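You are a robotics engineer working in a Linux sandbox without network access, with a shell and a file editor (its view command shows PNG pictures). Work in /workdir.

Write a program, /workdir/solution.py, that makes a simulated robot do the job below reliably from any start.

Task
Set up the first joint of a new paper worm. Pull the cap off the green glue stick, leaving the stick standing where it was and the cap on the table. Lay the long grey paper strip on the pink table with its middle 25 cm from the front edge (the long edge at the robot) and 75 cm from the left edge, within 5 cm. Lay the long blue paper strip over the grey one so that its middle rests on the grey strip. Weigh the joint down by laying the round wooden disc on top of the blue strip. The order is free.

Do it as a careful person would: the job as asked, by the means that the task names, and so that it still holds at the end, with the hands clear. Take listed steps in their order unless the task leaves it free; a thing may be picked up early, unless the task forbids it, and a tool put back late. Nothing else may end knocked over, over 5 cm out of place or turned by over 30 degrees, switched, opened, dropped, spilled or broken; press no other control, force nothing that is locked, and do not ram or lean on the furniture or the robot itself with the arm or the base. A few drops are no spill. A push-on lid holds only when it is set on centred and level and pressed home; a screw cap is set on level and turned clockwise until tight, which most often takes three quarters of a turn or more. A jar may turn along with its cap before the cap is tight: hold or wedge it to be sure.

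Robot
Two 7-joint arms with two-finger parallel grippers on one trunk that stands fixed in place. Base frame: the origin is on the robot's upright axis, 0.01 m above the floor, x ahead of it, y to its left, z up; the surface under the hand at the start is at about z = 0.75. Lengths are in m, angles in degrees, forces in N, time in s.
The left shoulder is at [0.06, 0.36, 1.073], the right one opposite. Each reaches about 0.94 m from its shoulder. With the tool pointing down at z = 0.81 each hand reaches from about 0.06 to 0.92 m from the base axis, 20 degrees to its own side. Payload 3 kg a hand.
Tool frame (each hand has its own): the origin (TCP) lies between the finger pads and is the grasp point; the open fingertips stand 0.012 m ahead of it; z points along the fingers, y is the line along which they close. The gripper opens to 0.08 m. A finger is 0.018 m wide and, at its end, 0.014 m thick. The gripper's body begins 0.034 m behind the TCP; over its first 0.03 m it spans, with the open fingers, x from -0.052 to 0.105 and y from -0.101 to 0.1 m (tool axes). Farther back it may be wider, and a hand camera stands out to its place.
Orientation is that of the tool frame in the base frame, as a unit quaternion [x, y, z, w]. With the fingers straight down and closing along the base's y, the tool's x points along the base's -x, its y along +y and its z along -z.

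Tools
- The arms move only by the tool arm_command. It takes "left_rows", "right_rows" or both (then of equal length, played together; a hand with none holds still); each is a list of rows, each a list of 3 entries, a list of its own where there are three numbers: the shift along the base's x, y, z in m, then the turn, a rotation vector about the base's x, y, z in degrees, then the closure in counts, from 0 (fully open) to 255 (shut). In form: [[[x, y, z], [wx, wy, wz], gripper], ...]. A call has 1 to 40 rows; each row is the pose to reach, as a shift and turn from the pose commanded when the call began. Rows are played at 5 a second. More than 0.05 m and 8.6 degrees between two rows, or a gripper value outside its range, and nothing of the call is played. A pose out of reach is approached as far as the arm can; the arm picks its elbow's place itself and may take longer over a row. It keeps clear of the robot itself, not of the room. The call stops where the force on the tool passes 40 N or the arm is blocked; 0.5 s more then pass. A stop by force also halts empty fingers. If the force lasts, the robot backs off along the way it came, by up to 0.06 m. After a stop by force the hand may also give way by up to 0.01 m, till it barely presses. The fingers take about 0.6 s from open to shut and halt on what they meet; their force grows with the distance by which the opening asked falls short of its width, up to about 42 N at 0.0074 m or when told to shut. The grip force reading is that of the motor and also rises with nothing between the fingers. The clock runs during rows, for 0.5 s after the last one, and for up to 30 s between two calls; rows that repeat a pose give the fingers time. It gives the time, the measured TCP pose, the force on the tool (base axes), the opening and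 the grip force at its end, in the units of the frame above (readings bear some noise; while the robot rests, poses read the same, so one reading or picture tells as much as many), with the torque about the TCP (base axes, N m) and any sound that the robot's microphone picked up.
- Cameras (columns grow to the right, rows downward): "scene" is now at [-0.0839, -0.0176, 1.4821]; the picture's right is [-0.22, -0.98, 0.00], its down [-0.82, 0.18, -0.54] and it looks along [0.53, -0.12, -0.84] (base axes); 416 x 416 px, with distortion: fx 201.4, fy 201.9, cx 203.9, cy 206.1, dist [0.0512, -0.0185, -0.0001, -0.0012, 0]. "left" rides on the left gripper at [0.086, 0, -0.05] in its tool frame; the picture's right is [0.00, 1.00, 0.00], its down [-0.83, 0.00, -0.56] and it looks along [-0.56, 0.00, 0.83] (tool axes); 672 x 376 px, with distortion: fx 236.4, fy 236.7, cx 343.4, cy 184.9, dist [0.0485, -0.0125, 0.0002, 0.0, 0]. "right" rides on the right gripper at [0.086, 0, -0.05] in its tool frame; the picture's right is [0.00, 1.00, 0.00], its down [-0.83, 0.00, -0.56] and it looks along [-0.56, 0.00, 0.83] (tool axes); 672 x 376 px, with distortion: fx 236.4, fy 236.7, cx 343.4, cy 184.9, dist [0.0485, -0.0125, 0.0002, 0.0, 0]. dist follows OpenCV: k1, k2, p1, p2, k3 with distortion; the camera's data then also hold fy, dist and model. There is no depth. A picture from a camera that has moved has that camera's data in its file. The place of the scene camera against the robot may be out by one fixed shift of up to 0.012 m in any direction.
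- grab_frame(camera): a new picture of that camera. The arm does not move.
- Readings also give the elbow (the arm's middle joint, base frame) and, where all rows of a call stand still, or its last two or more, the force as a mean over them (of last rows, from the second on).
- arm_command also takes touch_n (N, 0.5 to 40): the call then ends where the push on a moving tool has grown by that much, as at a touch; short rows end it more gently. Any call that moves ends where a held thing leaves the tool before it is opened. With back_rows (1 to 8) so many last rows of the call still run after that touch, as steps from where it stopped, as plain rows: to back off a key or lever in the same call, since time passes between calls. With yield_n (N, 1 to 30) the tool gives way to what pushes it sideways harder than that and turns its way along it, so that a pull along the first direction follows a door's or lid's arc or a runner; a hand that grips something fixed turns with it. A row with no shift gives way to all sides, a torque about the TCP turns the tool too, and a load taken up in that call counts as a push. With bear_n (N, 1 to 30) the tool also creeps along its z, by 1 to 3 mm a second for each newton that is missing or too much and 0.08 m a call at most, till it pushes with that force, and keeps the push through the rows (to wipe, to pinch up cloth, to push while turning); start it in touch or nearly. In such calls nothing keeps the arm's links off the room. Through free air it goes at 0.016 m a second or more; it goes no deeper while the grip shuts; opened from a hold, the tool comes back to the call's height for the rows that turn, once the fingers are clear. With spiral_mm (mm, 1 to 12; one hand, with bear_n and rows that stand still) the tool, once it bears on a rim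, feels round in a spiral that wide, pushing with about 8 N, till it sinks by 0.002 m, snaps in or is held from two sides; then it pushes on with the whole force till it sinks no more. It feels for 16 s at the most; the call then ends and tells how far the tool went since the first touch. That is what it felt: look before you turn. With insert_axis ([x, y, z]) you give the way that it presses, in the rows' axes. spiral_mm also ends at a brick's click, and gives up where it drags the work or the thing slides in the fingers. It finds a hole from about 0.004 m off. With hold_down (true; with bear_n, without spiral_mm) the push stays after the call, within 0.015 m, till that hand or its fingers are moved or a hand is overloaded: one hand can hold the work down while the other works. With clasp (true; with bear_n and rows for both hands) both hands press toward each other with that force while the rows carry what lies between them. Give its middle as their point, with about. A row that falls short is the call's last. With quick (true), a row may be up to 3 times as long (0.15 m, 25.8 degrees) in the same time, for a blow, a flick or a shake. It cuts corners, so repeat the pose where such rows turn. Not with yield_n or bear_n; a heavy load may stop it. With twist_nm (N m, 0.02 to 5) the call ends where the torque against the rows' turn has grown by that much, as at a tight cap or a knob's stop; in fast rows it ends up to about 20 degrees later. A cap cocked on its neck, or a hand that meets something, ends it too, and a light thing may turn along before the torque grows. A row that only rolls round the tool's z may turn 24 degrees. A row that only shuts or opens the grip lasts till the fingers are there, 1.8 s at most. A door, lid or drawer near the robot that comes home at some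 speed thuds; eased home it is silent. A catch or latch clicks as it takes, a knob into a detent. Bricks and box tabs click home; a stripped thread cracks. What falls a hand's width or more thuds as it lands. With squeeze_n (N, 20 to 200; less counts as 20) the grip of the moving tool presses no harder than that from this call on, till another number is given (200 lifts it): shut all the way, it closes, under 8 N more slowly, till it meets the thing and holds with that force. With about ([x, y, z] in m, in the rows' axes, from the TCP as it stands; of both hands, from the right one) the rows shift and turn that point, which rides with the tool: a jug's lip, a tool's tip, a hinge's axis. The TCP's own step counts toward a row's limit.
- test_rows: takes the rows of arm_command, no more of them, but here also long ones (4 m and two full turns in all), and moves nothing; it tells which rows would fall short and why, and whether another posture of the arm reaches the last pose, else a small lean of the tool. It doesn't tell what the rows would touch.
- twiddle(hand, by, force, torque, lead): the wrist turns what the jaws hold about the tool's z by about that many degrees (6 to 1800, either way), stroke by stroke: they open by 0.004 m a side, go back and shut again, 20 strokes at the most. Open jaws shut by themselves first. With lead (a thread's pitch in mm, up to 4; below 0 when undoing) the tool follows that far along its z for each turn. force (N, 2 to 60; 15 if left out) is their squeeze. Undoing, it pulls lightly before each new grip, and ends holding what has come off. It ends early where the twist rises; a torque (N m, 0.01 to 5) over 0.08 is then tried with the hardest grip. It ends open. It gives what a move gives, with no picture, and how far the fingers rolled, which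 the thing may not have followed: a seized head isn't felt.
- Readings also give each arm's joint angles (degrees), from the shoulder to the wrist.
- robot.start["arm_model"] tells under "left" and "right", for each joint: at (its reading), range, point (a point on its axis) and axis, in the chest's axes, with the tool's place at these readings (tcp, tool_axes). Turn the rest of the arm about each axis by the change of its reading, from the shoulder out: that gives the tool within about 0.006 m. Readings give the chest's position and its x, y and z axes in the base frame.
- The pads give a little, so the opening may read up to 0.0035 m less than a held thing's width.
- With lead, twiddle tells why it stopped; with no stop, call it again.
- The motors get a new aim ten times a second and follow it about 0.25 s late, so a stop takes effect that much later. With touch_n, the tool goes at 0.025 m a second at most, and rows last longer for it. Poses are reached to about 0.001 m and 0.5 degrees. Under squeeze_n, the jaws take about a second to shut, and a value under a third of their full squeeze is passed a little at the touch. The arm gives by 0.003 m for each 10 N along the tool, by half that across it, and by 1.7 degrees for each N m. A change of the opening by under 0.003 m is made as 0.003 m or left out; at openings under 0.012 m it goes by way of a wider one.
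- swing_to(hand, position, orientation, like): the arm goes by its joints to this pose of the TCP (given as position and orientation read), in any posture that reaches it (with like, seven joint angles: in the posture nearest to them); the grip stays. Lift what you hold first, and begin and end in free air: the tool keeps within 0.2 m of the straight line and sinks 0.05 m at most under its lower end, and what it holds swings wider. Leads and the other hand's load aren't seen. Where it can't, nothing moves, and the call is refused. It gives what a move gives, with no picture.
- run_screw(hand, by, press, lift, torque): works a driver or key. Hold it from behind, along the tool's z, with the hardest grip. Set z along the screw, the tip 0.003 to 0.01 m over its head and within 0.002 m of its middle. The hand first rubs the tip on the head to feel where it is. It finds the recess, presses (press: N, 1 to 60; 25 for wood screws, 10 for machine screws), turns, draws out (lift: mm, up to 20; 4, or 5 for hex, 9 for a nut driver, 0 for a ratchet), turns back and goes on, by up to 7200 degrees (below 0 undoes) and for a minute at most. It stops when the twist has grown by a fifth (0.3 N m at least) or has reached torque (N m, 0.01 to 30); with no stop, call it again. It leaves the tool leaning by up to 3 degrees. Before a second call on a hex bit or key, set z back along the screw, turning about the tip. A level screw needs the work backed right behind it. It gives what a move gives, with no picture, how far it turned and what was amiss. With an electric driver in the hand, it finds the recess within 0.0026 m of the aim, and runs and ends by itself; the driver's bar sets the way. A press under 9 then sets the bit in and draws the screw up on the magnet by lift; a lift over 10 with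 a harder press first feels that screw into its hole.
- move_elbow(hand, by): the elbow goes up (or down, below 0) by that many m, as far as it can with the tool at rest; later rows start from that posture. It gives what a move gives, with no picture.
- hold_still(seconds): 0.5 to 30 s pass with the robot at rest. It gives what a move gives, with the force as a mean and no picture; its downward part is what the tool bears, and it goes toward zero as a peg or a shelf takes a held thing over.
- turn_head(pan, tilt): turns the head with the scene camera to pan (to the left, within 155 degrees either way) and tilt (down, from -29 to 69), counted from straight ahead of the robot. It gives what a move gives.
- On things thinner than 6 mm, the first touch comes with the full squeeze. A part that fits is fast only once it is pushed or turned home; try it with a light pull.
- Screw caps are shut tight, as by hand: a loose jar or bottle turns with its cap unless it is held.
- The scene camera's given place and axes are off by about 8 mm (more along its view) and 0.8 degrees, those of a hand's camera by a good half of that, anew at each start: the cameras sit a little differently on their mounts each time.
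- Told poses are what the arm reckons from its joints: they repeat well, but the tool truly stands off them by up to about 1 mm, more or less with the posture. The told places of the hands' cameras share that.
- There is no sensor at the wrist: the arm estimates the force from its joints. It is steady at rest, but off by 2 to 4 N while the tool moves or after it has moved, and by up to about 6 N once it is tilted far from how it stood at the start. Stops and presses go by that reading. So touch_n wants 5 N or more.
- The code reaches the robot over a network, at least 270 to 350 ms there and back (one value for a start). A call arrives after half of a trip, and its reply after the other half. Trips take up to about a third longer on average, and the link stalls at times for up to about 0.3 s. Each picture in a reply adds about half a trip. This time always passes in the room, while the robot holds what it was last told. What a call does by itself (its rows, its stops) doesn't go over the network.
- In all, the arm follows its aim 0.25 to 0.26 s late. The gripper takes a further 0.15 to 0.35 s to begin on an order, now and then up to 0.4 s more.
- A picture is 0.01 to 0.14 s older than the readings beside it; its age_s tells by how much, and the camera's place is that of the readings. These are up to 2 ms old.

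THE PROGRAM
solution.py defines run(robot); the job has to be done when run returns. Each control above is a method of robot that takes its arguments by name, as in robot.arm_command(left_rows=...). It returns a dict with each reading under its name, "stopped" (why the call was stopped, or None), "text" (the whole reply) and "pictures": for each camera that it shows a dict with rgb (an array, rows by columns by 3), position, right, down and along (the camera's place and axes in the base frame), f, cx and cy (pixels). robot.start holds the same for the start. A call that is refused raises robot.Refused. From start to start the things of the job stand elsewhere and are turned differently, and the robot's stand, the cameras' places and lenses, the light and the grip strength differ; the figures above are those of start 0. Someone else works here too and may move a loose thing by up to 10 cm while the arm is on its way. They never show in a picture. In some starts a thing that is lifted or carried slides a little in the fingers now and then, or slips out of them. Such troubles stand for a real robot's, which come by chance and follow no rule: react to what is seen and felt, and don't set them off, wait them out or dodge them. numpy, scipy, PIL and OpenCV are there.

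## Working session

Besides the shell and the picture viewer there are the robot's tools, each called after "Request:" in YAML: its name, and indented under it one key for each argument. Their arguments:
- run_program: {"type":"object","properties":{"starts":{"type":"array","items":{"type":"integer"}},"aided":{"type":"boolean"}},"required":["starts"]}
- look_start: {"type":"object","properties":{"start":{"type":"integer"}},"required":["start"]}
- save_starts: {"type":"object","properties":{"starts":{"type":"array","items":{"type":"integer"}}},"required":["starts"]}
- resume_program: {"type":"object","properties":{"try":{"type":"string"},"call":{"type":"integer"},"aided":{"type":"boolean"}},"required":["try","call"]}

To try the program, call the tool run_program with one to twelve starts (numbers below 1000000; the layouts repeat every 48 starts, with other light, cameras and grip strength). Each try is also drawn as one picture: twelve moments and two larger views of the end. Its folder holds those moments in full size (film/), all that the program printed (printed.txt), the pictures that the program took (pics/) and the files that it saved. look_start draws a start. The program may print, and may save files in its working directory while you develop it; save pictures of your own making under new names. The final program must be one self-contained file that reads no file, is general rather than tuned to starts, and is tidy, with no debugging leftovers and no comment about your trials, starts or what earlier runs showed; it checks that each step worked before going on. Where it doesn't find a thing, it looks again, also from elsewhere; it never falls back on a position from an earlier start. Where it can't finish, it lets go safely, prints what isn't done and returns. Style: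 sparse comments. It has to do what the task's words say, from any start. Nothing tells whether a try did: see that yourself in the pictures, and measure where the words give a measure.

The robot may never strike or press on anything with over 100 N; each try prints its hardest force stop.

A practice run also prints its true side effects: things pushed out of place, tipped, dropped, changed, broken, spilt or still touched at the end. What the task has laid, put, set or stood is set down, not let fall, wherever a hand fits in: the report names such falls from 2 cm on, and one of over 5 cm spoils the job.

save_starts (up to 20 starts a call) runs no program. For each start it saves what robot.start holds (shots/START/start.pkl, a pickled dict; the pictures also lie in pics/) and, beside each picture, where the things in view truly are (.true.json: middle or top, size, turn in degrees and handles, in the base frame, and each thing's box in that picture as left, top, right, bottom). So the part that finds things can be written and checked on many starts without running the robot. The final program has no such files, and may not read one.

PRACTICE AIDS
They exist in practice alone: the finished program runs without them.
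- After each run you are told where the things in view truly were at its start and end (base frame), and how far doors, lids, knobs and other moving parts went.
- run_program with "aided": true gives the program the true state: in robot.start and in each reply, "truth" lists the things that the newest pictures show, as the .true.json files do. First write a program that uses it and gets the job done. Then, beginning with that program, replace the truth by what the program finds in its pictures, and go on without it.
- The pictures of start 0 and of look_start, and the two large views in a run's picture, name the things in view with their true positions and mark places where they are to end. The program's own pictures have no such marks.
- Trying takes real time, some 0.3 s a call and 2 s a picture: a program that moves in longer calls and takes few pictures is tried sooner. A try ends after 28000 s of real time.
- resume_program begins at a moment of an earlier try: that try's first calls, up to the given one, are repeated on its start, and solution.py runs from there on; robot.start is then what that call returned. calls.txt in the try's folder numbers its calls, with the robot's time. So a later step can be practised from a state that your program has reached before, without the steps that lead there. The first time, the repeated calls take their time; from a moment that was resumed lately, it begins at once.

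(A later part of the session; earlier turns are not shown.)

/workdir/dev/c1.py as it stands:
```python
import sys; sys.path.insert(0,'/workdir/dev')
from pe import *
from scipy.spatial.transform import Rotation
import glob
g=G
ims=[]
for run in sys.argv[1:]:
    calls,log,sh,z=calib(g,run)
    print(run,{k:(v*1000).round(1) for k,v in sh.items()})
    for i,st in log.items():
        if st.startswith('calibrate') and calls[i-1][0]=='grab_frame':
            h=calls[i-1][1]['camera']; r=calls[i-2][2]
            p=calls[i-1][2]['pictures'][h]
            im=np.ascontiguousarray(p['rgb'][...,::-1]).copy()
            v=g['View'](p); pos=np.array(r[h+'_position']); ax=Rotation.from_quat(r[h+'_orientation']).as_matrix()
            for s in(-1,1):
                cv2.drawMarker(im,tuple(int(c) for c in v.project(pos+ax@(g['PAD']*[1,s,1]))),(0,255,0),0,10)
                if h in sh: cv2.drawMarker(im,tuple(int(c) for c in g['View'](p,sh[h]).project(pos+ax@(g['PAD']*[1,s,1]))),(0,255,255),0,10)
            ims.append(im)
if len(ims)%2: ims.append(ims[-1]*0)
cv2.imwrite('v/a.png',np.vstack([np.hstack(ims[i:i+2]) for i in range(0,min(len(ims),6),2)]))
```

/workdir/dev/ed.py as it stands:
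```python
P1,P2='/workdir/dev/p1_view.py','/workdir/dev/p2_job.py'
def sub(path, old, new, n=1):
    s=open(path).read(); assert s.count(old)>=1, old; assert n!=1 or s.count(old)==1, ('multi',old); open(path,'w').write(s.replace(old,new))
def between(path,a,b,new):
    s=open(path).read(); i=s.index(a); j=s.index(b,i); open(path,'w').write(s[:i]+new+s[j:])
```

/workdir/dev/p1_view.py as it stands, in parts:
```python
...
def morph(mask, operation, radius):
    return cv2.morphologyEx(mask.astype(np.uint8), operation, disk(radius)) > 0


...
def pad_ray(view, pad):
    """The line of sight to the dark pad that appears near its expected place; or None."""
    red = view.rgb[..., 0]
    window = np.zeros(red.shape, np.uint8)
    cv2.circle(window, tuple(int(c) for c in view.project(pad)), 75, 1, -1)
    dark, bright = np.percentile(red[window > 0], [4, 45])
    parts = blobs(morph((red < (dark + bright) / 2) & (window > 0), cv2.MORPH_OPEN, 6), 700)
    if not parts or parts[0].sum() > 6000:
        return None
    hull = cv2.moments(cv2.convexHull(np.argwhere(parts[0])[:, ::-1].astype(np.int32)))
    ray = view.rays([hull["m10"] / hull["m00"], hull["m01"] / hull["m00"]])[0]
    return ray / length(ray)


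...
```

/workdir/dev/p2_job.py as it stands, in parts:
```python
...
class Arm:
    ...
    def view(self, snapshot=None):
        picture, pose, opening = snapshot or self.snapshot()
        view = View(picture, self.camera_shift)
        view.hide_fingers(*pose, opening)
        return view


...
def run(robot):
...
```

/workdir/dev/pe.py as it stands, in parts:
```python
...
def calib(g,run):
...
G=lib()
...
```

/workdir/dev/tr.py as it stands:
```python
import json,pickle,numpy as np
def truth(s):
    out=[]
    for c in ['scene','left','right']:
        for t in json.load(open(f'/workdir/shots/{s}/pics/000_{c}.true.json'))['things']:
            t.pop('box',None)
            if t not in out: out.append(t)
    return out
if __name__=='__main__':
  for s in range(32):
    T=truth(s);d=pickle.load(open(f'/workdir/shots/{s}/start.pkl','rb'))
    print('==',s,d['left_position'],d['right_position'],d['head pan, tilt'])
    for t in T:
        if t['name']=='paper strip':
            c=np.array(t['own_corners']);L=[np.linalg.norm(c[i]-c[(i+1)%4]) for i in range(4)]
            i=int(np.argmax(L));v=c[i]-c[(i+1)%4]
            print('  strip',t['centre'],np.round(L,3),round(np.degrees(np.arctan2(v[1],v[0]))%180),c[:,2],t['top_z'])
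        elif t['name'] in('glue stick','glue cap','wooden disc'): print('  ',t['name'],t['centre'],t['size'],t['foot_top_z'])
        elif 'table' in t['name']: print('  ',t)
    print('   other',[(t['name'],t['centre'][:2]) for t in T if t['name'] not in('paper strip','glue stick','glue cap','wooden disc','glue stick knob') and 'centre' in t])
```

```bash
cd /workdir && python3 - <<'E'
import pickle
s,c=pickle.load(open('runs/014_start7/calls.pkl','rb'))
for i in (12,77,79,99):
    n,k,o=c[i-1]; print(i,n,len(list(k.values())[0])); print(o['text'][:1500]); print()
E
tail -32 runs/014_start7/log.txt | grep -v snapshot | cut -c1-150; grep -h 'passed its limit' runs/01[234]*/log.txt | cut -c1-170
```

```text
12 arm_command 40
time_s: 25.9
left_position: [0.3621, 0.3575, 0.7679]
left_orientation: [0.001, 1.0, 0.0, 0.0]
left_contact_force: [0.2, 1.1, 1.5]
left_ft_torque: [-0.09, -0.09, 0.39]
left_opening: 0.08
left_grasp_force: 0.1
left_joint angles: [1.1, 12.9, 1.4, 170.0, 7.2, -2.9, -4.8]
left_elbow: [0.2111, 0.3551, 1.3631]
right_position: [0.5802, -0.4202, 1.0501]
right_orientation: [0.519, 0.744, 0.241, -0.345]
right_contact_force: [0.1, -0.1, 0.0]
right_ft_torque: [-0.16, 0.02, -0.01]
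right_opening: 0.08
right_grasp_force: 0.1
right_joint angles: [-8.6, 16.3, -13.2, 103.8, 38.2, 98.0, 39.4]
right_elbow: [0.2211, -0.4029, 1.3539]
left joints allow a turn about the tool's z of: [260.0, -170.0]
chest position: [0.0002, -0.0, 1.073]
chest axes: [[1.0, 0.0, -0.0001], [0.0, 1.0, 0.0], [0.0001, 0.0, 1.0]]
head pan, tilt: [-12.8, 50.7]
stops so far: 1, the hardest at 40 N
stopped in row 24 (left hand): the force on the tool passed its limit at 40 N (the readings are from after the stop); the commanded pose is now the measured one

77 arm_command 17
time_s: 161.8
left_position: [0.3305, 0.5607, 1.0362]
left_orientation: [0.001, 1.0, 0.0, -0.001]
left_contact_force: [-0.2, 0.8, 0.3]
left_ft_torque: [-0.02, 0.22, -0.05]
left_opening: 0.08
left_grasp_force: 0.0
left_joint angles: [16.1, -54.2, -48.8, 155.4, -39.9, 72.0, -3.3]
left_elbow: [-0.1379, 0.482, 1.3021]
right_position: [0.2824, -0.2332, 0.8969]
right_orientation: [-0.421, 0.907, -0.002, 0.001]
right_contact_force: [0.1, -0.9, -0.3]
right_ft_torque: [0.03, -0.11, 0.01]
right_opening: 0.08
right_grasp_force: 0.0
right_joint angles: [153.2, 98.7, -96.2, 173.9, 84.7, 99.1, -70.5]
right_elbow: [-0.1831, -0.1449, 1.0339]
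right joints allow a turn about the tool's z of: [0.0, 0.0]
chest position: [0.0001, -0.0001, 1.073]
chest axes: [[1.0, 0.0, 0.0], [0.0, 1.0, 0.0], [0.0, 0.0, 1.0]]
head pan, tilt: [-12.8, 50.8]
stops so far: 1, the hardest at 40 N

79 arm_command 6
time_s: 163.8
left_position: [0.3306, 0.5609, 1.0362]
left_orientation: [0.001, 1.0, 0.0, -0.001]
left_contact_force: [-0.3, 0.9, 0.2]
left_ft_torque: [-0.03, 0.22, -0.06]
left_opening: 0.08
left_grasp_force: 0.0
left_joint angles: [16.1, -54.2, -48.8, 155.3, -39.9, 72.0, -3.3]
left_elbow: [-0.1379, 0.482, 1.3021]
right_position: [0.2823, -0.2341, 0.8968]
right_orientation: [-0.421, 0.907, -0.002, 0.001]
right_contact_force: [-0.1, -0.4, 0.3]
right_ft_torque: [-0.04, -0.14, 0.04]
right_opening: 0.08
right_grasp_force: 0.1
right_joint angles: [153.1, 98.7, -96.2, 174.0, 84.7, 99.1, -70.5]
right_elbow: [-0.1831, -0.1449, 1.0339]
right hand out of reach, approached as far as the arm can: row 2 (row 2: joint 2, 4 at its end (1 is at the shoulder); short by 0.029 m and 0.0 degrees)
right joints allow a turn about the tool's z of: [190.0, -130.0]
chest position: [0.0001, -0.0, 1.073]
chest axes: [[1.0, 0.0, 0.0], [0.0, 1.0, 0.0], [0.0, 0.0, 1.0]]
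head pan, tilt: [-12.8, 50.8]
stops so far: 1, the hardest at 40 N

99 arm_command 6
time_s: 208.3
left_position: [0.3302, 0.5614, 1.0359]
left_orientation: [0.0, 1.0, 0.0, 0.002]
left_contact_force: [-1.4, -0.1, 0.5]
left_ft_torque: [0.12, -0.07, 0.01]
left_opening: 0.08
left_grasp_force: 0.1
left_joint angles: [8.7, -48.8, -43.2, 156.3, -33.9, 67.3, -8.5]
left_elbow: [-0.127, 0.446, 1.3259]
right_position: [0.2837, -0.234, 0.8771]
right_orientation: [-0.421, 0.907, -0.001, -0.006]
right_contact_force: [-0.3, 0.6, 0.5]
right_ft_torque: [-0.19, -0.08, -0.03]
right_opening: 0.08
right_grasp_force: 0.1
right_joint angles: [152.9, 98.7, -90.9, 173.8, 89.6, 99.2, -70.6]
right_elbow: [-0.1811, -0.144, 1.0269]
right hand out of reach, approached as far as the arm can: row 2 (row 2: joint 2, 4 at its end (1 is at the shoulder); short by 0.01 m and 0.0 degrees)
right joints allow a turn about the tool's z of: [190.0, -130.0]
chest position: [0.0001, -0.0, 1.073]
chest axes: [[1.0, 0.0, 0.0], [0.0, 1.0, 0.0], [0.0, 0.0, 1.0]]
head pan, tilt: [-12.8, 50.8]
stops so far: 1, the hardest at 40 N

      TRUE glue cap [0.601, -0.086, 0.778] 13
231 490.8 uncap/set_cap_down/feel_down l [0.6017, -0.0854, 0.7736] [-3.5, -1.0, 2.5] 0.0233  
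      TRUE glue cap [0.601, -0.085, 0.77] 13
232 492.3 uncap/set_cap_down/grip l [0.6017, -0.0854, 0.7736] [-3.5, -1.0, 2.4] 0.0302  
      TRUE glue cap [0.601, -0.085, 0.767] 0
233 494.0 uncap/set_cap_down/grip l [0.6017, -0.0854, 0.7736] [-3.6, -1.1, 2.5] 0.0503  
234 495.2 uncap/set_cap_down/rise l [0.6015, -0.0855, 0.7852] [-2.1, 0.2, 1.8] 0.0503  
235 497.1 uncap/set_cap_down/rise/go l [0.601, -0.0849, 0.8956] [-3.3, 1.0, 0.8] 0.08  
236 498.8 uncap/release_stick/feel_down r [0.6292, -0.1653, 0.8039] [-0.2, -2.1, 1.3] 0.0209 stopped in row 4 (right hand): the force on the tool chan
237 500.5 uncap/release_stick/grip r [0.6292, -0.1653, 0.8039] [-0.1, -1.8, 0.3] 0.0299  
238 502.1 uncap/release_stick/grip r [0.6292, -0.1653, 0.8039] [-0.1, -1.8, 0.3] 0.06  
239 504.4 uncap/release_stick/go r [0.6461, -0.2118, 0.8245] [-0.3, -1.3, 1.2] 0.06  
240 505.9 uncap/release_stick/go r [0.6504, -0.2212, 0.9037] [0.1, -0.4, 0.4] 0.06  
241 511.2 survey/tour l [0.4185, 0.301, 1.0999] [0.0, -1.4, 0.4] 0.08  
243 515.2 survey/tour r [0.38, -0.1803, 1.0999] [0.2, -0.3, 0.4] 0.0799  
245 519.0 survey/tour r [0.5802, -0.4206, 1.0505] [0.7, -0.8, 1.0] 0.0799  
247 523.1 survey/tour l [0.5185, 0.1707, 1.0999] [-0.4, -0.6, 0.7] 0.08  
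249 527.7 carry/hover/park/go l [0.3287, 0.5629, 1.0357] [-0.2, 0.0, 1.9] 0.08  
250 532.8 carry/hover/go r [0.282, -0.2341, 0.896] [0.5, -0.9, -0.8] 0.0799  
252 534.8 carry/pick/go r [0.2828, -0.2342, 0.8962] [0.2, -0.8, -0.5] 0.0799  
  >> trouble: the right hand did not arrive (out of reach)
253 538.3 survey/tour l [0.4182, 0.3005, 1.0999] [-1.2, -0.2, -1.3] 0.08  
255 540.4 survey/tour r [0.316, -0.2162, 0.9655] [0.4, -1.0, -0.8] 0.0799  
  >> giving up: row 1 steps farther than a row can; nothing moved
  >> not done: the disc is on the joint
76 152.1 let_go/put_down/feel_down r [0.4161, -0.1053, 0.7822] [-0.7, 3.9, 0.7] 0.0002 stopped in row 8 (right hand): the force on the tool passed its limit  
12 25.9 calibrate/feel_down l [0.3621, 0.3575, 0.7679] [0.2, 1.1, 1.5] 0.08 stopped in row 24 (left hand): the force on the tool passed its limit  
```

```bash
cd /workdir && cat dev/kin.py; python3 dev/c1.py runs/014_start11 runs/013_start6
```

```text
import sys; sys.path.insert(0,'/workdir/dev')
from base import *; from tr import truth; from sheet import P
from scipy.optimize import least_squares
AM=P(0)['arm_model']
def fk(h,q,pts=False):
    m=AM[h]; R=np.eye(3); t=np.zeros(3); J=[]
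    for i in range(7):
        a=unit(m['axis'][i]); p=np.array(m['point'][i]); J.append(R@p+t+[0,0,1.073])
        r=cv2.Rodrigues(a*np.radians(q[i]-m['at'][i]))[0]
        t=t+R@(p-r@p); R=R@r
    o=(R@np.array(m['tcp'])+t+[0,0,1.073],R@np.array(m['tool_axes']).T)
    return o+(J,) if pts else o
def ik(h,p,R,q0=None):
    m=AM[h]; lo,hi=np.array(m['range']).T; q0=np.array(m['at'] if q0 is None else q0)
    def f(q):
        a,b=fk(h,q); return np.r_[(a-p)*1000,Rot.from_matrix(b@R.T).as_rotvec(degrees=True)*3,(q-q0)*0.003]
    r=least_squares(f,q0,bounds=(lo,hi),max_nfev=100); return r.x,np.linalg.norm(r.fun[:6])
if __name__=='__main__':
  for s in (28,10,1,18,0,23,7):
    g=[t for t in truth(s) if t['name']=='glue cap'][0]['centre']; print(s,g)
    for yaw in (100,110,120,130,140):
        l=[ik('left',np.array(g),tool(yaw,180-ps)) for ps in(45,30,60)]; r=ik('right',np.array(g)-[0,0,.027],tool(yaw,20))
        print('  ',yaw,'L',l[0][0].round(),[round(x[1]) for x in l],'R',r[0].round(),round(r[1]))
runs/014_start11 {'left': array([-1.1, -2.6,  4.9])}
runs/013_start6 {'left': array([-5. , -4.6, 14. ]), 'right': array([ -1.4,  -4.3, -12.7])}
```

View /workdir/v/a.png

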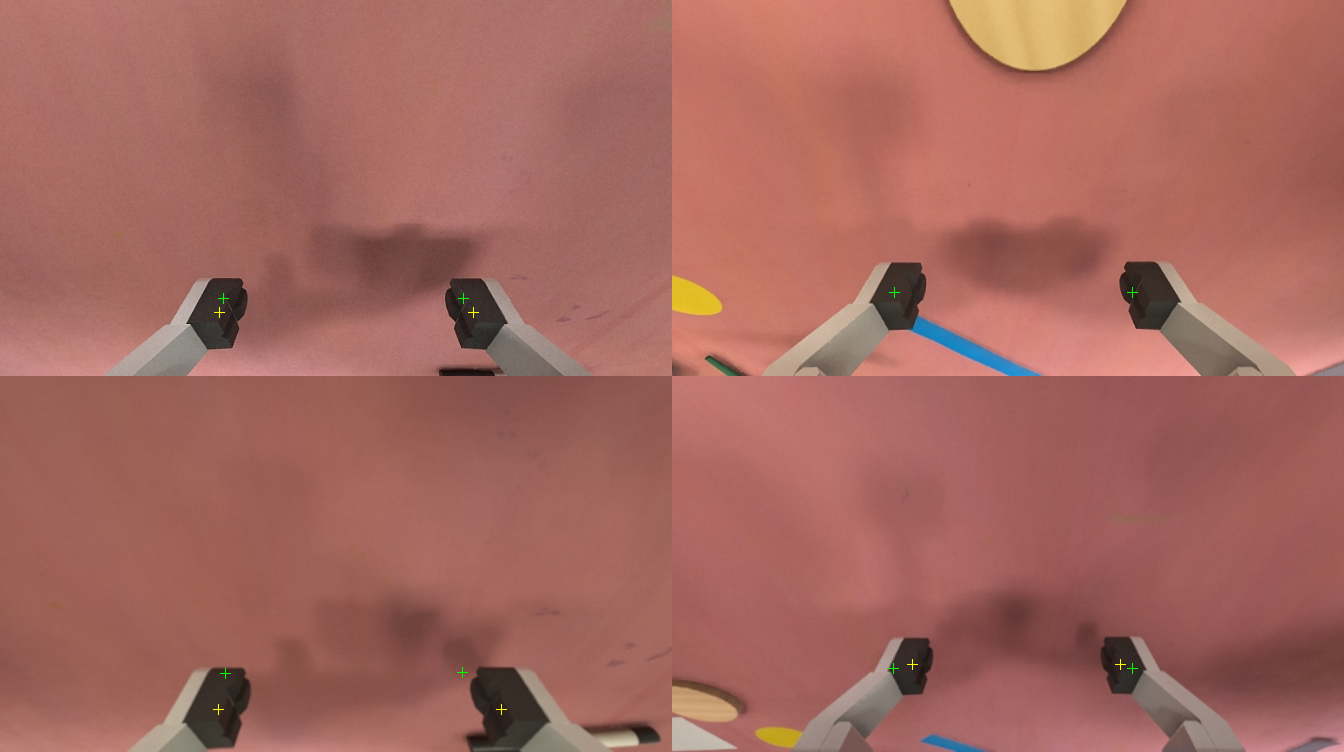

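```bash
cd /workdir && ls shots | tr '\n' ' '; python3 - <<'E'
import sys,glob,os; sys.path.insert(0,'/workdir/dev')
from tr import truth
import numpy as np
for s in sorted(int(os.path.basename(d)) for d in glob.glob('shots/*')):
    T=truth(s)
    d=[t for t in T if t['name']=='wooden disc']
    if d:
        c=np.array(d[0]['centre'][:2]); print(s,c,'L %.2f R %.2f'%(np.linalg.norm(c-[.06,.36]),np.linalg.norm(c-[.06,-.36])), end=' | ' if s%2==0 else '\n')
E
echo; python3 - <<'E'
import pickle,glob,re
for r in sorted(glob.glob('/workdir/runs/01[0-4]*/calls.pkl')):
    if 'start7' in r: continue
    s,c=pickle.load(open(r,'rb'))
    for i,(n,k,o) in enumerate(c):
        if n=='arm_command' and 'out of reach' in o['text']: print(r,i+1,re.search('.*out of reach.*',o['text']).group(0)[:200])
E
grep -h "TRUE wooden" runs/01[0-4]*/log.txt | wc -l
```

```text
0 1 10 11 12 13 14 15 16 17 18 19 2 20 21 22 23 24 25 26 27 28 29 3 30 31 4 5 6 7 8 9 0 [ 0.364 -0.236] L 0.67 R 0.33 | 1 [ 0.305 -0.159] L 0.57 R 0.32
2 [ 0.318 -0.334] L 0.74 R 0.26 | 3 [ 0.387 -0.208] L 0.66 R 0.36
4 [ 0.562 -0.247] L 0.79 R 0.51 | 5 [ 0.252 -0.001] L 0.41 R 0.41
6 [ 0.471 -0.358] L 0.83 R 0.41 | 7 [ 0.312 -0.154] L 0.57 R 0.33
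8 [ 0.31 -0.26] L 0.67 R 0.27 | 9 [0.571 0.016] L 0.62 R 0.63
10 [ 0.569 -0.16 ] L 0.73 R 0.55 | 11 [ 0.372 -0.083] L 0.54 R 0.42
12 [ 0.52  -0.327] L 0.83 R 0.46 | 13 [ 0.504 -0.105] L 0.64 R 0.51
14 [ 0.54  -0.086] L 0.66 R 0.55 | 15 [ 0.476 -0.261] L 0.75 R 0.43
16 [0.492 0.003] L 0.56 R 0.56 | 17 [ 0.328 -0.254] L 0.67 R 0.29
18 [ 0.566 -0.262] L 0.80 R 0.52 | 19 [ 0.564 -0.283] L 0.82 R 0.51
20 [ 0.386 -0.309] L 0.74 R 0.33 | 21 [ 0.433 -0.367] L 0.82 R 0.37
22 [ 0.322 -0.114] L 0.54 R 0.36 | 23 [ 0.409 -0.245] L 0.70 R 0.37
24 [ 0.261 -0.032] L 0.44 R 0.38 | 25 [ 0.539 -0.183] L 0.72 R 0.51
26 [ 0.254 -0.134] L 0.53 R 0.30 | 27 [ 0.42  -0.203] L 0.67 R 0.39
28 [ 0.444 -0.035] L 0.55 R 0.50 | 29 [ 0.321 -0.179] L 0.60 R 0.32
30 [ 0.422 -0.145] L 0.62 R 0.42 | 31 [0.437 0.045] L 0.49 R 0.55

/workdir/runs/012_start0/calls.pkl 62 left hand out of reach, approached as far as the arm can: row 10 (row 10: the arm would meet the other arm; short by 0.006 m and 1.0 degrees)
133
```

```bash
cd /workdir && python3 - <<'E'
import pickle,glob,re,numpy as np
for r in ['013_start2','014_start8','013_start0','014_start7']:
    s,c=pickle.load(open(f'runs/{r}/calls.pkl','rb'))
    log={int(l.split()[0]):l.split()[2:4] for l in open(f'runs/{r}/log.txt') if l[0].isdigit()}
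    n=0
    for i,(st,h) in log.items():
        if st.startswith('carry') and c[i-1][0]=='arm_command' and n<9:
            n+=1;h={'l':'left','r':'right'}[h]; o=c[i-1][2]
            print(r,i,st,h,o[h+'_position'],o[h+'_joint angles'],o[h+'_elbow'])
print(s['arm_model']['right']['range'])
E
```

```text
013_start2 64 carry/hover/park/go left [0.3296, 0.5375, 1.0385] [-32.7, -39.6, -0.7, 160.0, -0.3, 59.7, -32.7] [-0.057, 0.287, 1.3689]
013_start2 65 carry/hover/go right [0.317, -0.3331, 0.8988] [-49.5, -88.4, 80.5, 173.9, 80.6, 89.2, -64.4] [-0.0829, -0.0669, 1.095]
013_start2 67 carry/pick/go right [0.3177, -0.3318, 0.7855] [-56.5, -77.0, 108.4, 170.6, 106.5, 74.1, -68.2] [-0.048, -0.055, 1.1189]
013_start2 69 carry/pick/go right [0.3185, -0.3319, 0.7797] [-57.2, -76.9, 109.7, 170.1, 107.6, 73.7, -68.6] [-0.0449, -0.0538, 1.1169]
013_start2 70 carry/pick/feel_down right [0.3185, -0.3317, 0.771] [-58.3, -76.8, 111.7, 169.4, 109.4, 73.0, -69.1] [-0.0401, -0.0519, 1.116]
013_start2 71 carry/pick/go right [0.3184, -0.3319, 0.7722] [-58.2, -76.7, 111.5, 169.5, 109.2, 73.1, -69.0] [-0.0401, -0.0519, 1.116]
013_start2 72 carry/pick/grip right [0.3184, -0.3319, 0.7721] [-58.2, -76.8, 111.5, 169.5, 109.3, 73.1, -69.5] [-0.0401, -0.0519, 1.116]
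013_start2 73 carry/pick/go right [0.3184, -0.3323, 0.7855] [-56.9, -76.5, 108.2, 170.5, 106.2, 73.7, -69.0] [-0.045, -0.0551, 1.1222]
013_start2 74 carry/go right [0.4886, 0.1201, 0.7851] [-73.2, -84.1, 104.2, 98.9, 86.2, 74.6, -6.6] [0.0449, -0.0341, 1.0849]
014_start8 63 carry/hover/go right [0.307, -0.2624, 0.8953] [-29.0, -61.0, 71.5, 173.9, 68.5, 63.1, -64.1] [-0.132, -0.1637, 1.249]
014_start8 65 carry/pick/go right [0.3082, -0.2612, 0.7815] [-53.7, -50.0, 107.9, 167.6, 97.3, 47.3, -79.1] [-0.03, -0.105, 1.2571]
014_start8 67 carry/pick/go right [0.3088, -0.2597, 0.7762] [-55.0, -50.4, 109.7, 166.9, 98.6, 47.2, -79.6] [-0.026, -0.1011, 1.2532]
014_start8 68 carry/pick/feel_down right [0.3093, -0.2597, 0.7681] [-56.9, -51.3, 112.2, 166.0, 100.6, 47.3, -80.7] [-0.0211, -0.0951, 1.246]
014_start8 69 carry/pick/go right [0.3092, -0.2594, 0.7689] [-56.7, -51.1, 111.9, 166.1, 100.4, 47.3, -80.6] [-0.0221, -0.096, 1.2472]
014_start8 70 carry/pick/grip right [0.3093, -0.2593, 0.7688] [-56.7, -51.1, 111.9, 166.1, 100.4, 47.3, -80.6] [-0.0221, -0.096, 1.2472]
014_start8 71 carry/go right [0.309, -0.2601, 0.7816] [-53.8, -49.8, 107.9, 167.4, 97.1, 47.1, -78.9] [-0.0292, -0.106, 1.2579]
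014_start8 72 carry/go right [0.4751, 0.0781, 0.7816] [-75.0, -67.8, 115.4, 108.3, 74.4, 60.3, -0.2] [0.0531, -0.045, 1.16]
014_start8 74 carry/centre_on_joint/go right [0.4759, 0.0798, 0.7817] [-75.2, -67.9, 115.4, 107.9, 74.3, 60.4, 0.1] [0.054, -0.045, 1.1589]
013_start0 64 carry/hover/go left [0.364, -0.2337, 0.8895] [30.8, 39.5, 37.4, 98.4, -29.6, 52.5, -2.5] [0.2501, 0.1881, 1.275]
013_start0 66 carry/pick/go left [0.3631, -0.2351, 0.7763] [35.9, 50.8, 30.5, 96.0, -35.6, 43.1, 0.7] [0.27, 0.156, 1.218]
013_start0 68 carry/pick/go left [0.3634, -0.2351, 0.7709] [36.1, 51.4, 30.2, 95.7, -35.8, 42.8, 0.8] [0.2709, 0.155, 1.215]
013_start0 69 carry/pick/feel_down left [0.3633, -0.2351, 0.7622] [36.5, 52.4, 29.7, 95.3, -36.1, 42.2, 0.9] [0.272, 0.152, 1.2091]
013_start0 70 carry/pick/go left [0.3633, -0.2352, 0.7635] [36.5, 52.2, 29.7, 95.4, -36.1, 42.3, 0.9] [0.272, 0.1533, 1.2101]
013_start0 71 carry/pick/grip left [0.3631, -0.2354, 0.7639] [36.5, 52.1, 29.7, 95.4, -36.0, 42.3, 0.9] [0.272, 0.1533, 1.2101]
013_start0 72 carry/pick/go left [0.3631, -0.2359, 0.7767] [36.0, 50.7, 30.4, 95.9, -35.4, 43.2, 0.6] [0.27, 0.1562, 1.2179]
013_start0 73 carry/go left [0.5613, 0.1348, 0.7766] [-7.2, 35.6, 28.5, 123.7, -35.2, 28.9, -35.8] [0.3061, 0.351, 1.288]
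013_start0 74 carry/put_down/feel_down left [0.5619, 0.1351, 0.7647] [-6.2, 37.2, 27.2, 123.0, -36.2, 27.9, -35.1] [0.3119, 0.349, 1.28]
014_start7 62 carry/hover/go left [0.3109, -0.1495, 0.8965] [69.8, 17.6, -6.0, 123.5, 3.1, 39.0, -22.1] [0.128, 0.1998, 1.349]
014_start7 64 carry/pick/go left [0.3123, -0.1516, 0.7822] [67.6, 32.2, -3.5, 121.5, 4.5, 26.3, -23.1] [0.1549, 0.142, 1.2969]
014_start7 76 carry/hover/park/go left [0.3307, 0.5608, 1.0362] [16.2, -54.1, -48.8, 155.3, -39.9, 72.0, -3.2] [-0.1379, 0.482, 1.3021]
014_start7 77 carry/hover/go right [0.2824, -0.2332, 0.8969] [153.2, 98.7, -96.2, 173.9, 84.7, 99.1, -70.5] [-0.1831, -0.1449, 1.0339]
014_start7 79 carry/pick/go right [0.2823, -0.2341, 0.8968] [153.1, 98.7, -96.2, 174.0, 84.7, 99.1, -70.5] [-0.1831, -0.1449, 1.0339]
014_start7 96 carry/hover/park/go left [0.33, 0.5612, 1.036] [8.7, -48.9, -43.1, 156.4, -33.9, 67.4, -8.5] [-0.1282, 0.446, 1.3259]
014_start7 97 carry/hover/go right [0.2816, -0.2341, 0.8949] [152.7, 98.7, -95.9, 173.7, 84.6, 99.6, -70.7] [-0.181, -0.1432, 1.033]
014_start7 99 carry/pick/go right [0.2837, -0.234, 0.8771] [152.9, 98.7, -90.9, 173.8, 89.6, 99.2, -70.6] [-0.1811, -0.144, 1.0269]
014_start7 126 carry/hover/park/go left [0.3291, 0.5617, 1.0365] [-1.7, -43.3, -34.0, 157.2, -25.4, 63.1, -15.9] [-0.108, 0.401, 1.35]
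[[-164.0, 164.0], [-99.0, 99.0], [-164.0, 164.0], [6.0, 174.0], [-164.0, 164.0], [-33.0, 179.0], [-209.0, 119.0]]
```

```bash
cd /workdir && ls runs/014_start8 runs/014_start8/film | head -40
```

```text
runs/014_start8:
calls.pkl
calls.txt
film
film.png
log.txt
pics
printed.txt
solution.py

runs/014_start8/film:
00_0s.png
01_19s.png
02_32s.png
03_53s.png
04_72s.png
05_89s.png
06_102s.png
07_126s.png
08_152s.png
09_179s.png
10_201s.png
11_225s.png
```

View /workdir/runs/014_start8/film.png

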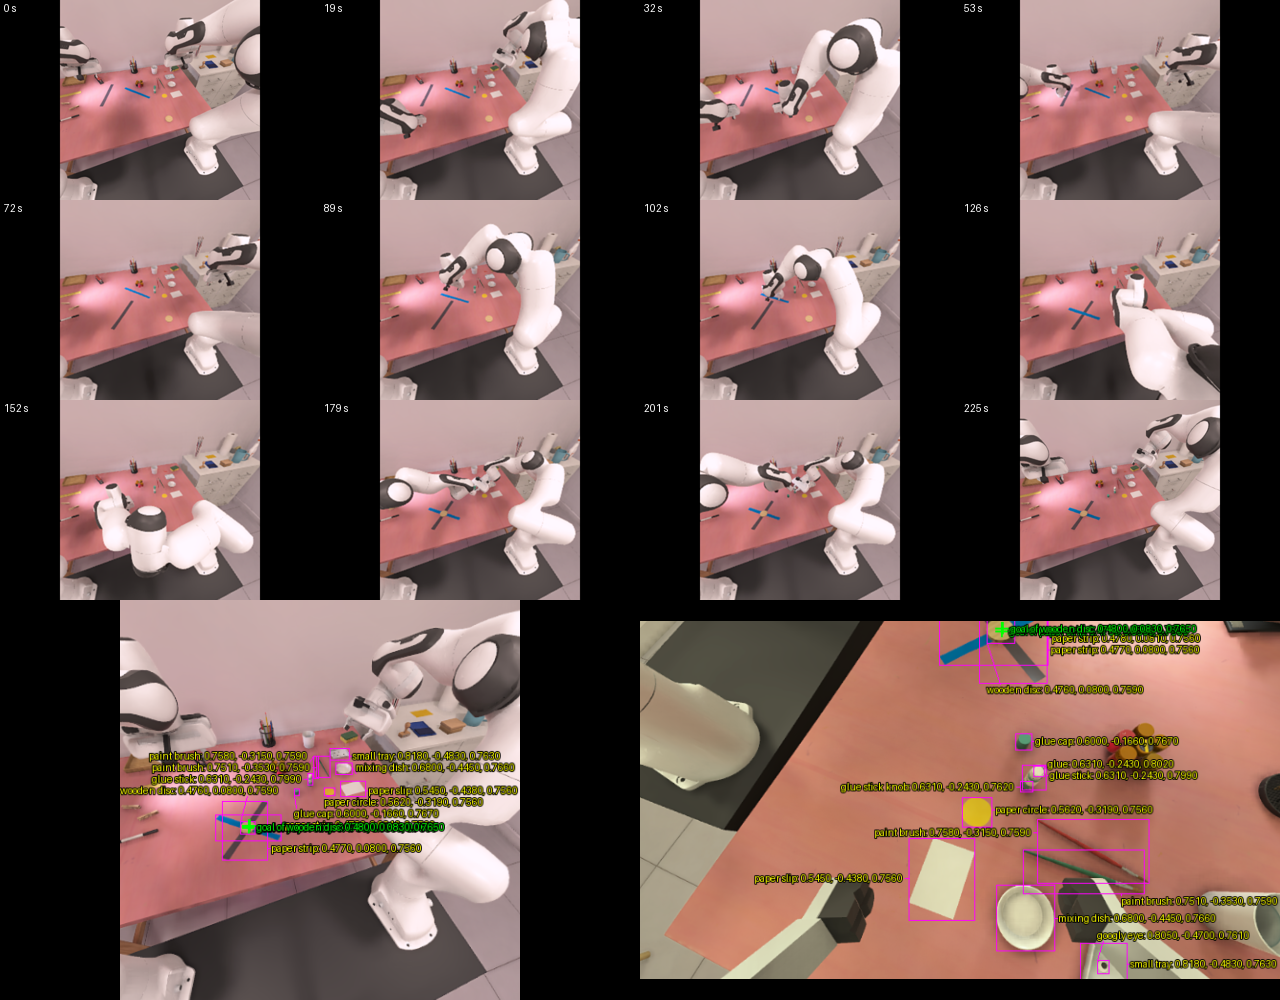

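```bash
cd /workdir && python3 - <<'E'
import sys; sys.path.insert(0,'/workdir/dev')
from ed import *
sub(P1,'''    red = view.rgb[..., 0]
    window = np.zeros(red.shape, np.uint8)''','''    light = view.rgb.max(2)
    window = np.zeros(light.shape, np.uint8)''')
sub(P1,'np.percentile(red[window > 0], [4, 45])','np.percentile(light[window > 0], [4, 45])')
sub(P1,'morph((red < (dark','morph((light < (dark')
E
cat > dev/c2.py <<'E'
import sys; sys.path.insert(0,'/workdir/dev')
from pe import *
import glob
from scipy.spatial.transform import Rotation
def f(run):
    calls,log,sh,z=calib(G,run); s=f"{run[-12:]} { {k[0]:(v*1000).round(1).tolist() for k,v in sh.items()} }"
    n=0
    for i,st in log.items():
        if calls[i-1][0]=='grab_frame' and ('press' in st or 'pick' in st) and n<5:
            n+=1
            h=calls[i-1][1]['camera']; r=calls[i-2][2]
            x=G['camera_shift'](calls[i-1][2]['pictures'][h],np.array(r[h+'_position']),Rotation.from_quat(r[h+'_orientation']).as_matrix())
            s+=' '+('None' if x is None else '%.1f'%(1000*np.linalg.norm(x-sh[h])))
    return s
for s in Pool(6).map(f,sorted(glob.glob('/workdir/runs/01[34]_*'))): print(s)
E
python3 dev/c2.py
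```

```text
s/013_start0 {'l': [-0.3, 4.0, 3.4], 'r': [-6.9, -0.7, -2.9]} None 0.7 0.1 0.2
/013_start18 {'l': [-3.0, 2.4, -3.3], 'r': [0.1, -0.8, -2.8]} None 1.5 1.6 1.3 1.5
s/013_start2 {'l': [0.4, -0.0, -8.4], 'r': [-0.3, 3.7, -3.1]} None None 0.3 1.0
s/013_start3 {'l': [-0.0, 3.2, 11.8], 'r': [0.9, -3.1, -7.2]} 2.4 None 0.5 0.8 1.7
/013_start31 {'l': [-3.5, 1.9, 3.4], 'r': [-0.1, 3.4, 0.9]} 1.0 None 0.5 0.6 0.8
s/013_start4 {'l': [-0.0, -1.0, 2.1], 'r': [0.0, 0.1, -7.3]} None 0.7 0.6 None 0.6
s/013_start5 {'l': [1.2, 0.4, -14.5], 'r': [-7.6, -3.1, 7.6]} None 0.5 0.5 1.9
s/013_start6 {'l': [-5.0, -4.6, 14.0], 'r': [-1.4, -4.3, -12.7]} 2.8 None 0.6 2.5
/014_start10 {'l': [-0.5, -2.4, -1.4], 'r': [-4.1, -5.6, 1.9]} 0.8 None None 0.9 0.4
/014_start11 {'l': [-1.1, -2.6, 4.9], 'r': [-3.8, 0.8, 3.5]} 1.2 2.2 1.1 0.3 0.5
/014_start12 {'l': [-0.6, 2.3, -18.3], 'r': [-0.1, -2.5, 3.2]} None None 0.7 1.1 1.0
/014_start13 {'l': [0.5, 2.2, -4.2], 'r': [1.8, -2.5, 0.9]} 0.5 0.6 1.0 0.9 0.7
s/014_start3 {'l': [0.0, 3.5, 11.8], 'r': [0.4, -3.0, -7.4]} 2.2 None 1.0 0.8 0.1
s/014_start5 {'l': [0.5, 1.1, -14.8], 'r': [-7.4, -3.3, 7.5]} None 0.4 0.4 None
s/014_start7 {'l': [-2.0, -0.9, 5.2], 'r': [1.9, -3.5, -2.3]} 1.6 None 0.8 1.0
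s/014_start8 {'l': [3.0, 3.1, -1.7], 'r': [0.1, -2.1, 3.4]} None None 0.5 0.5
```

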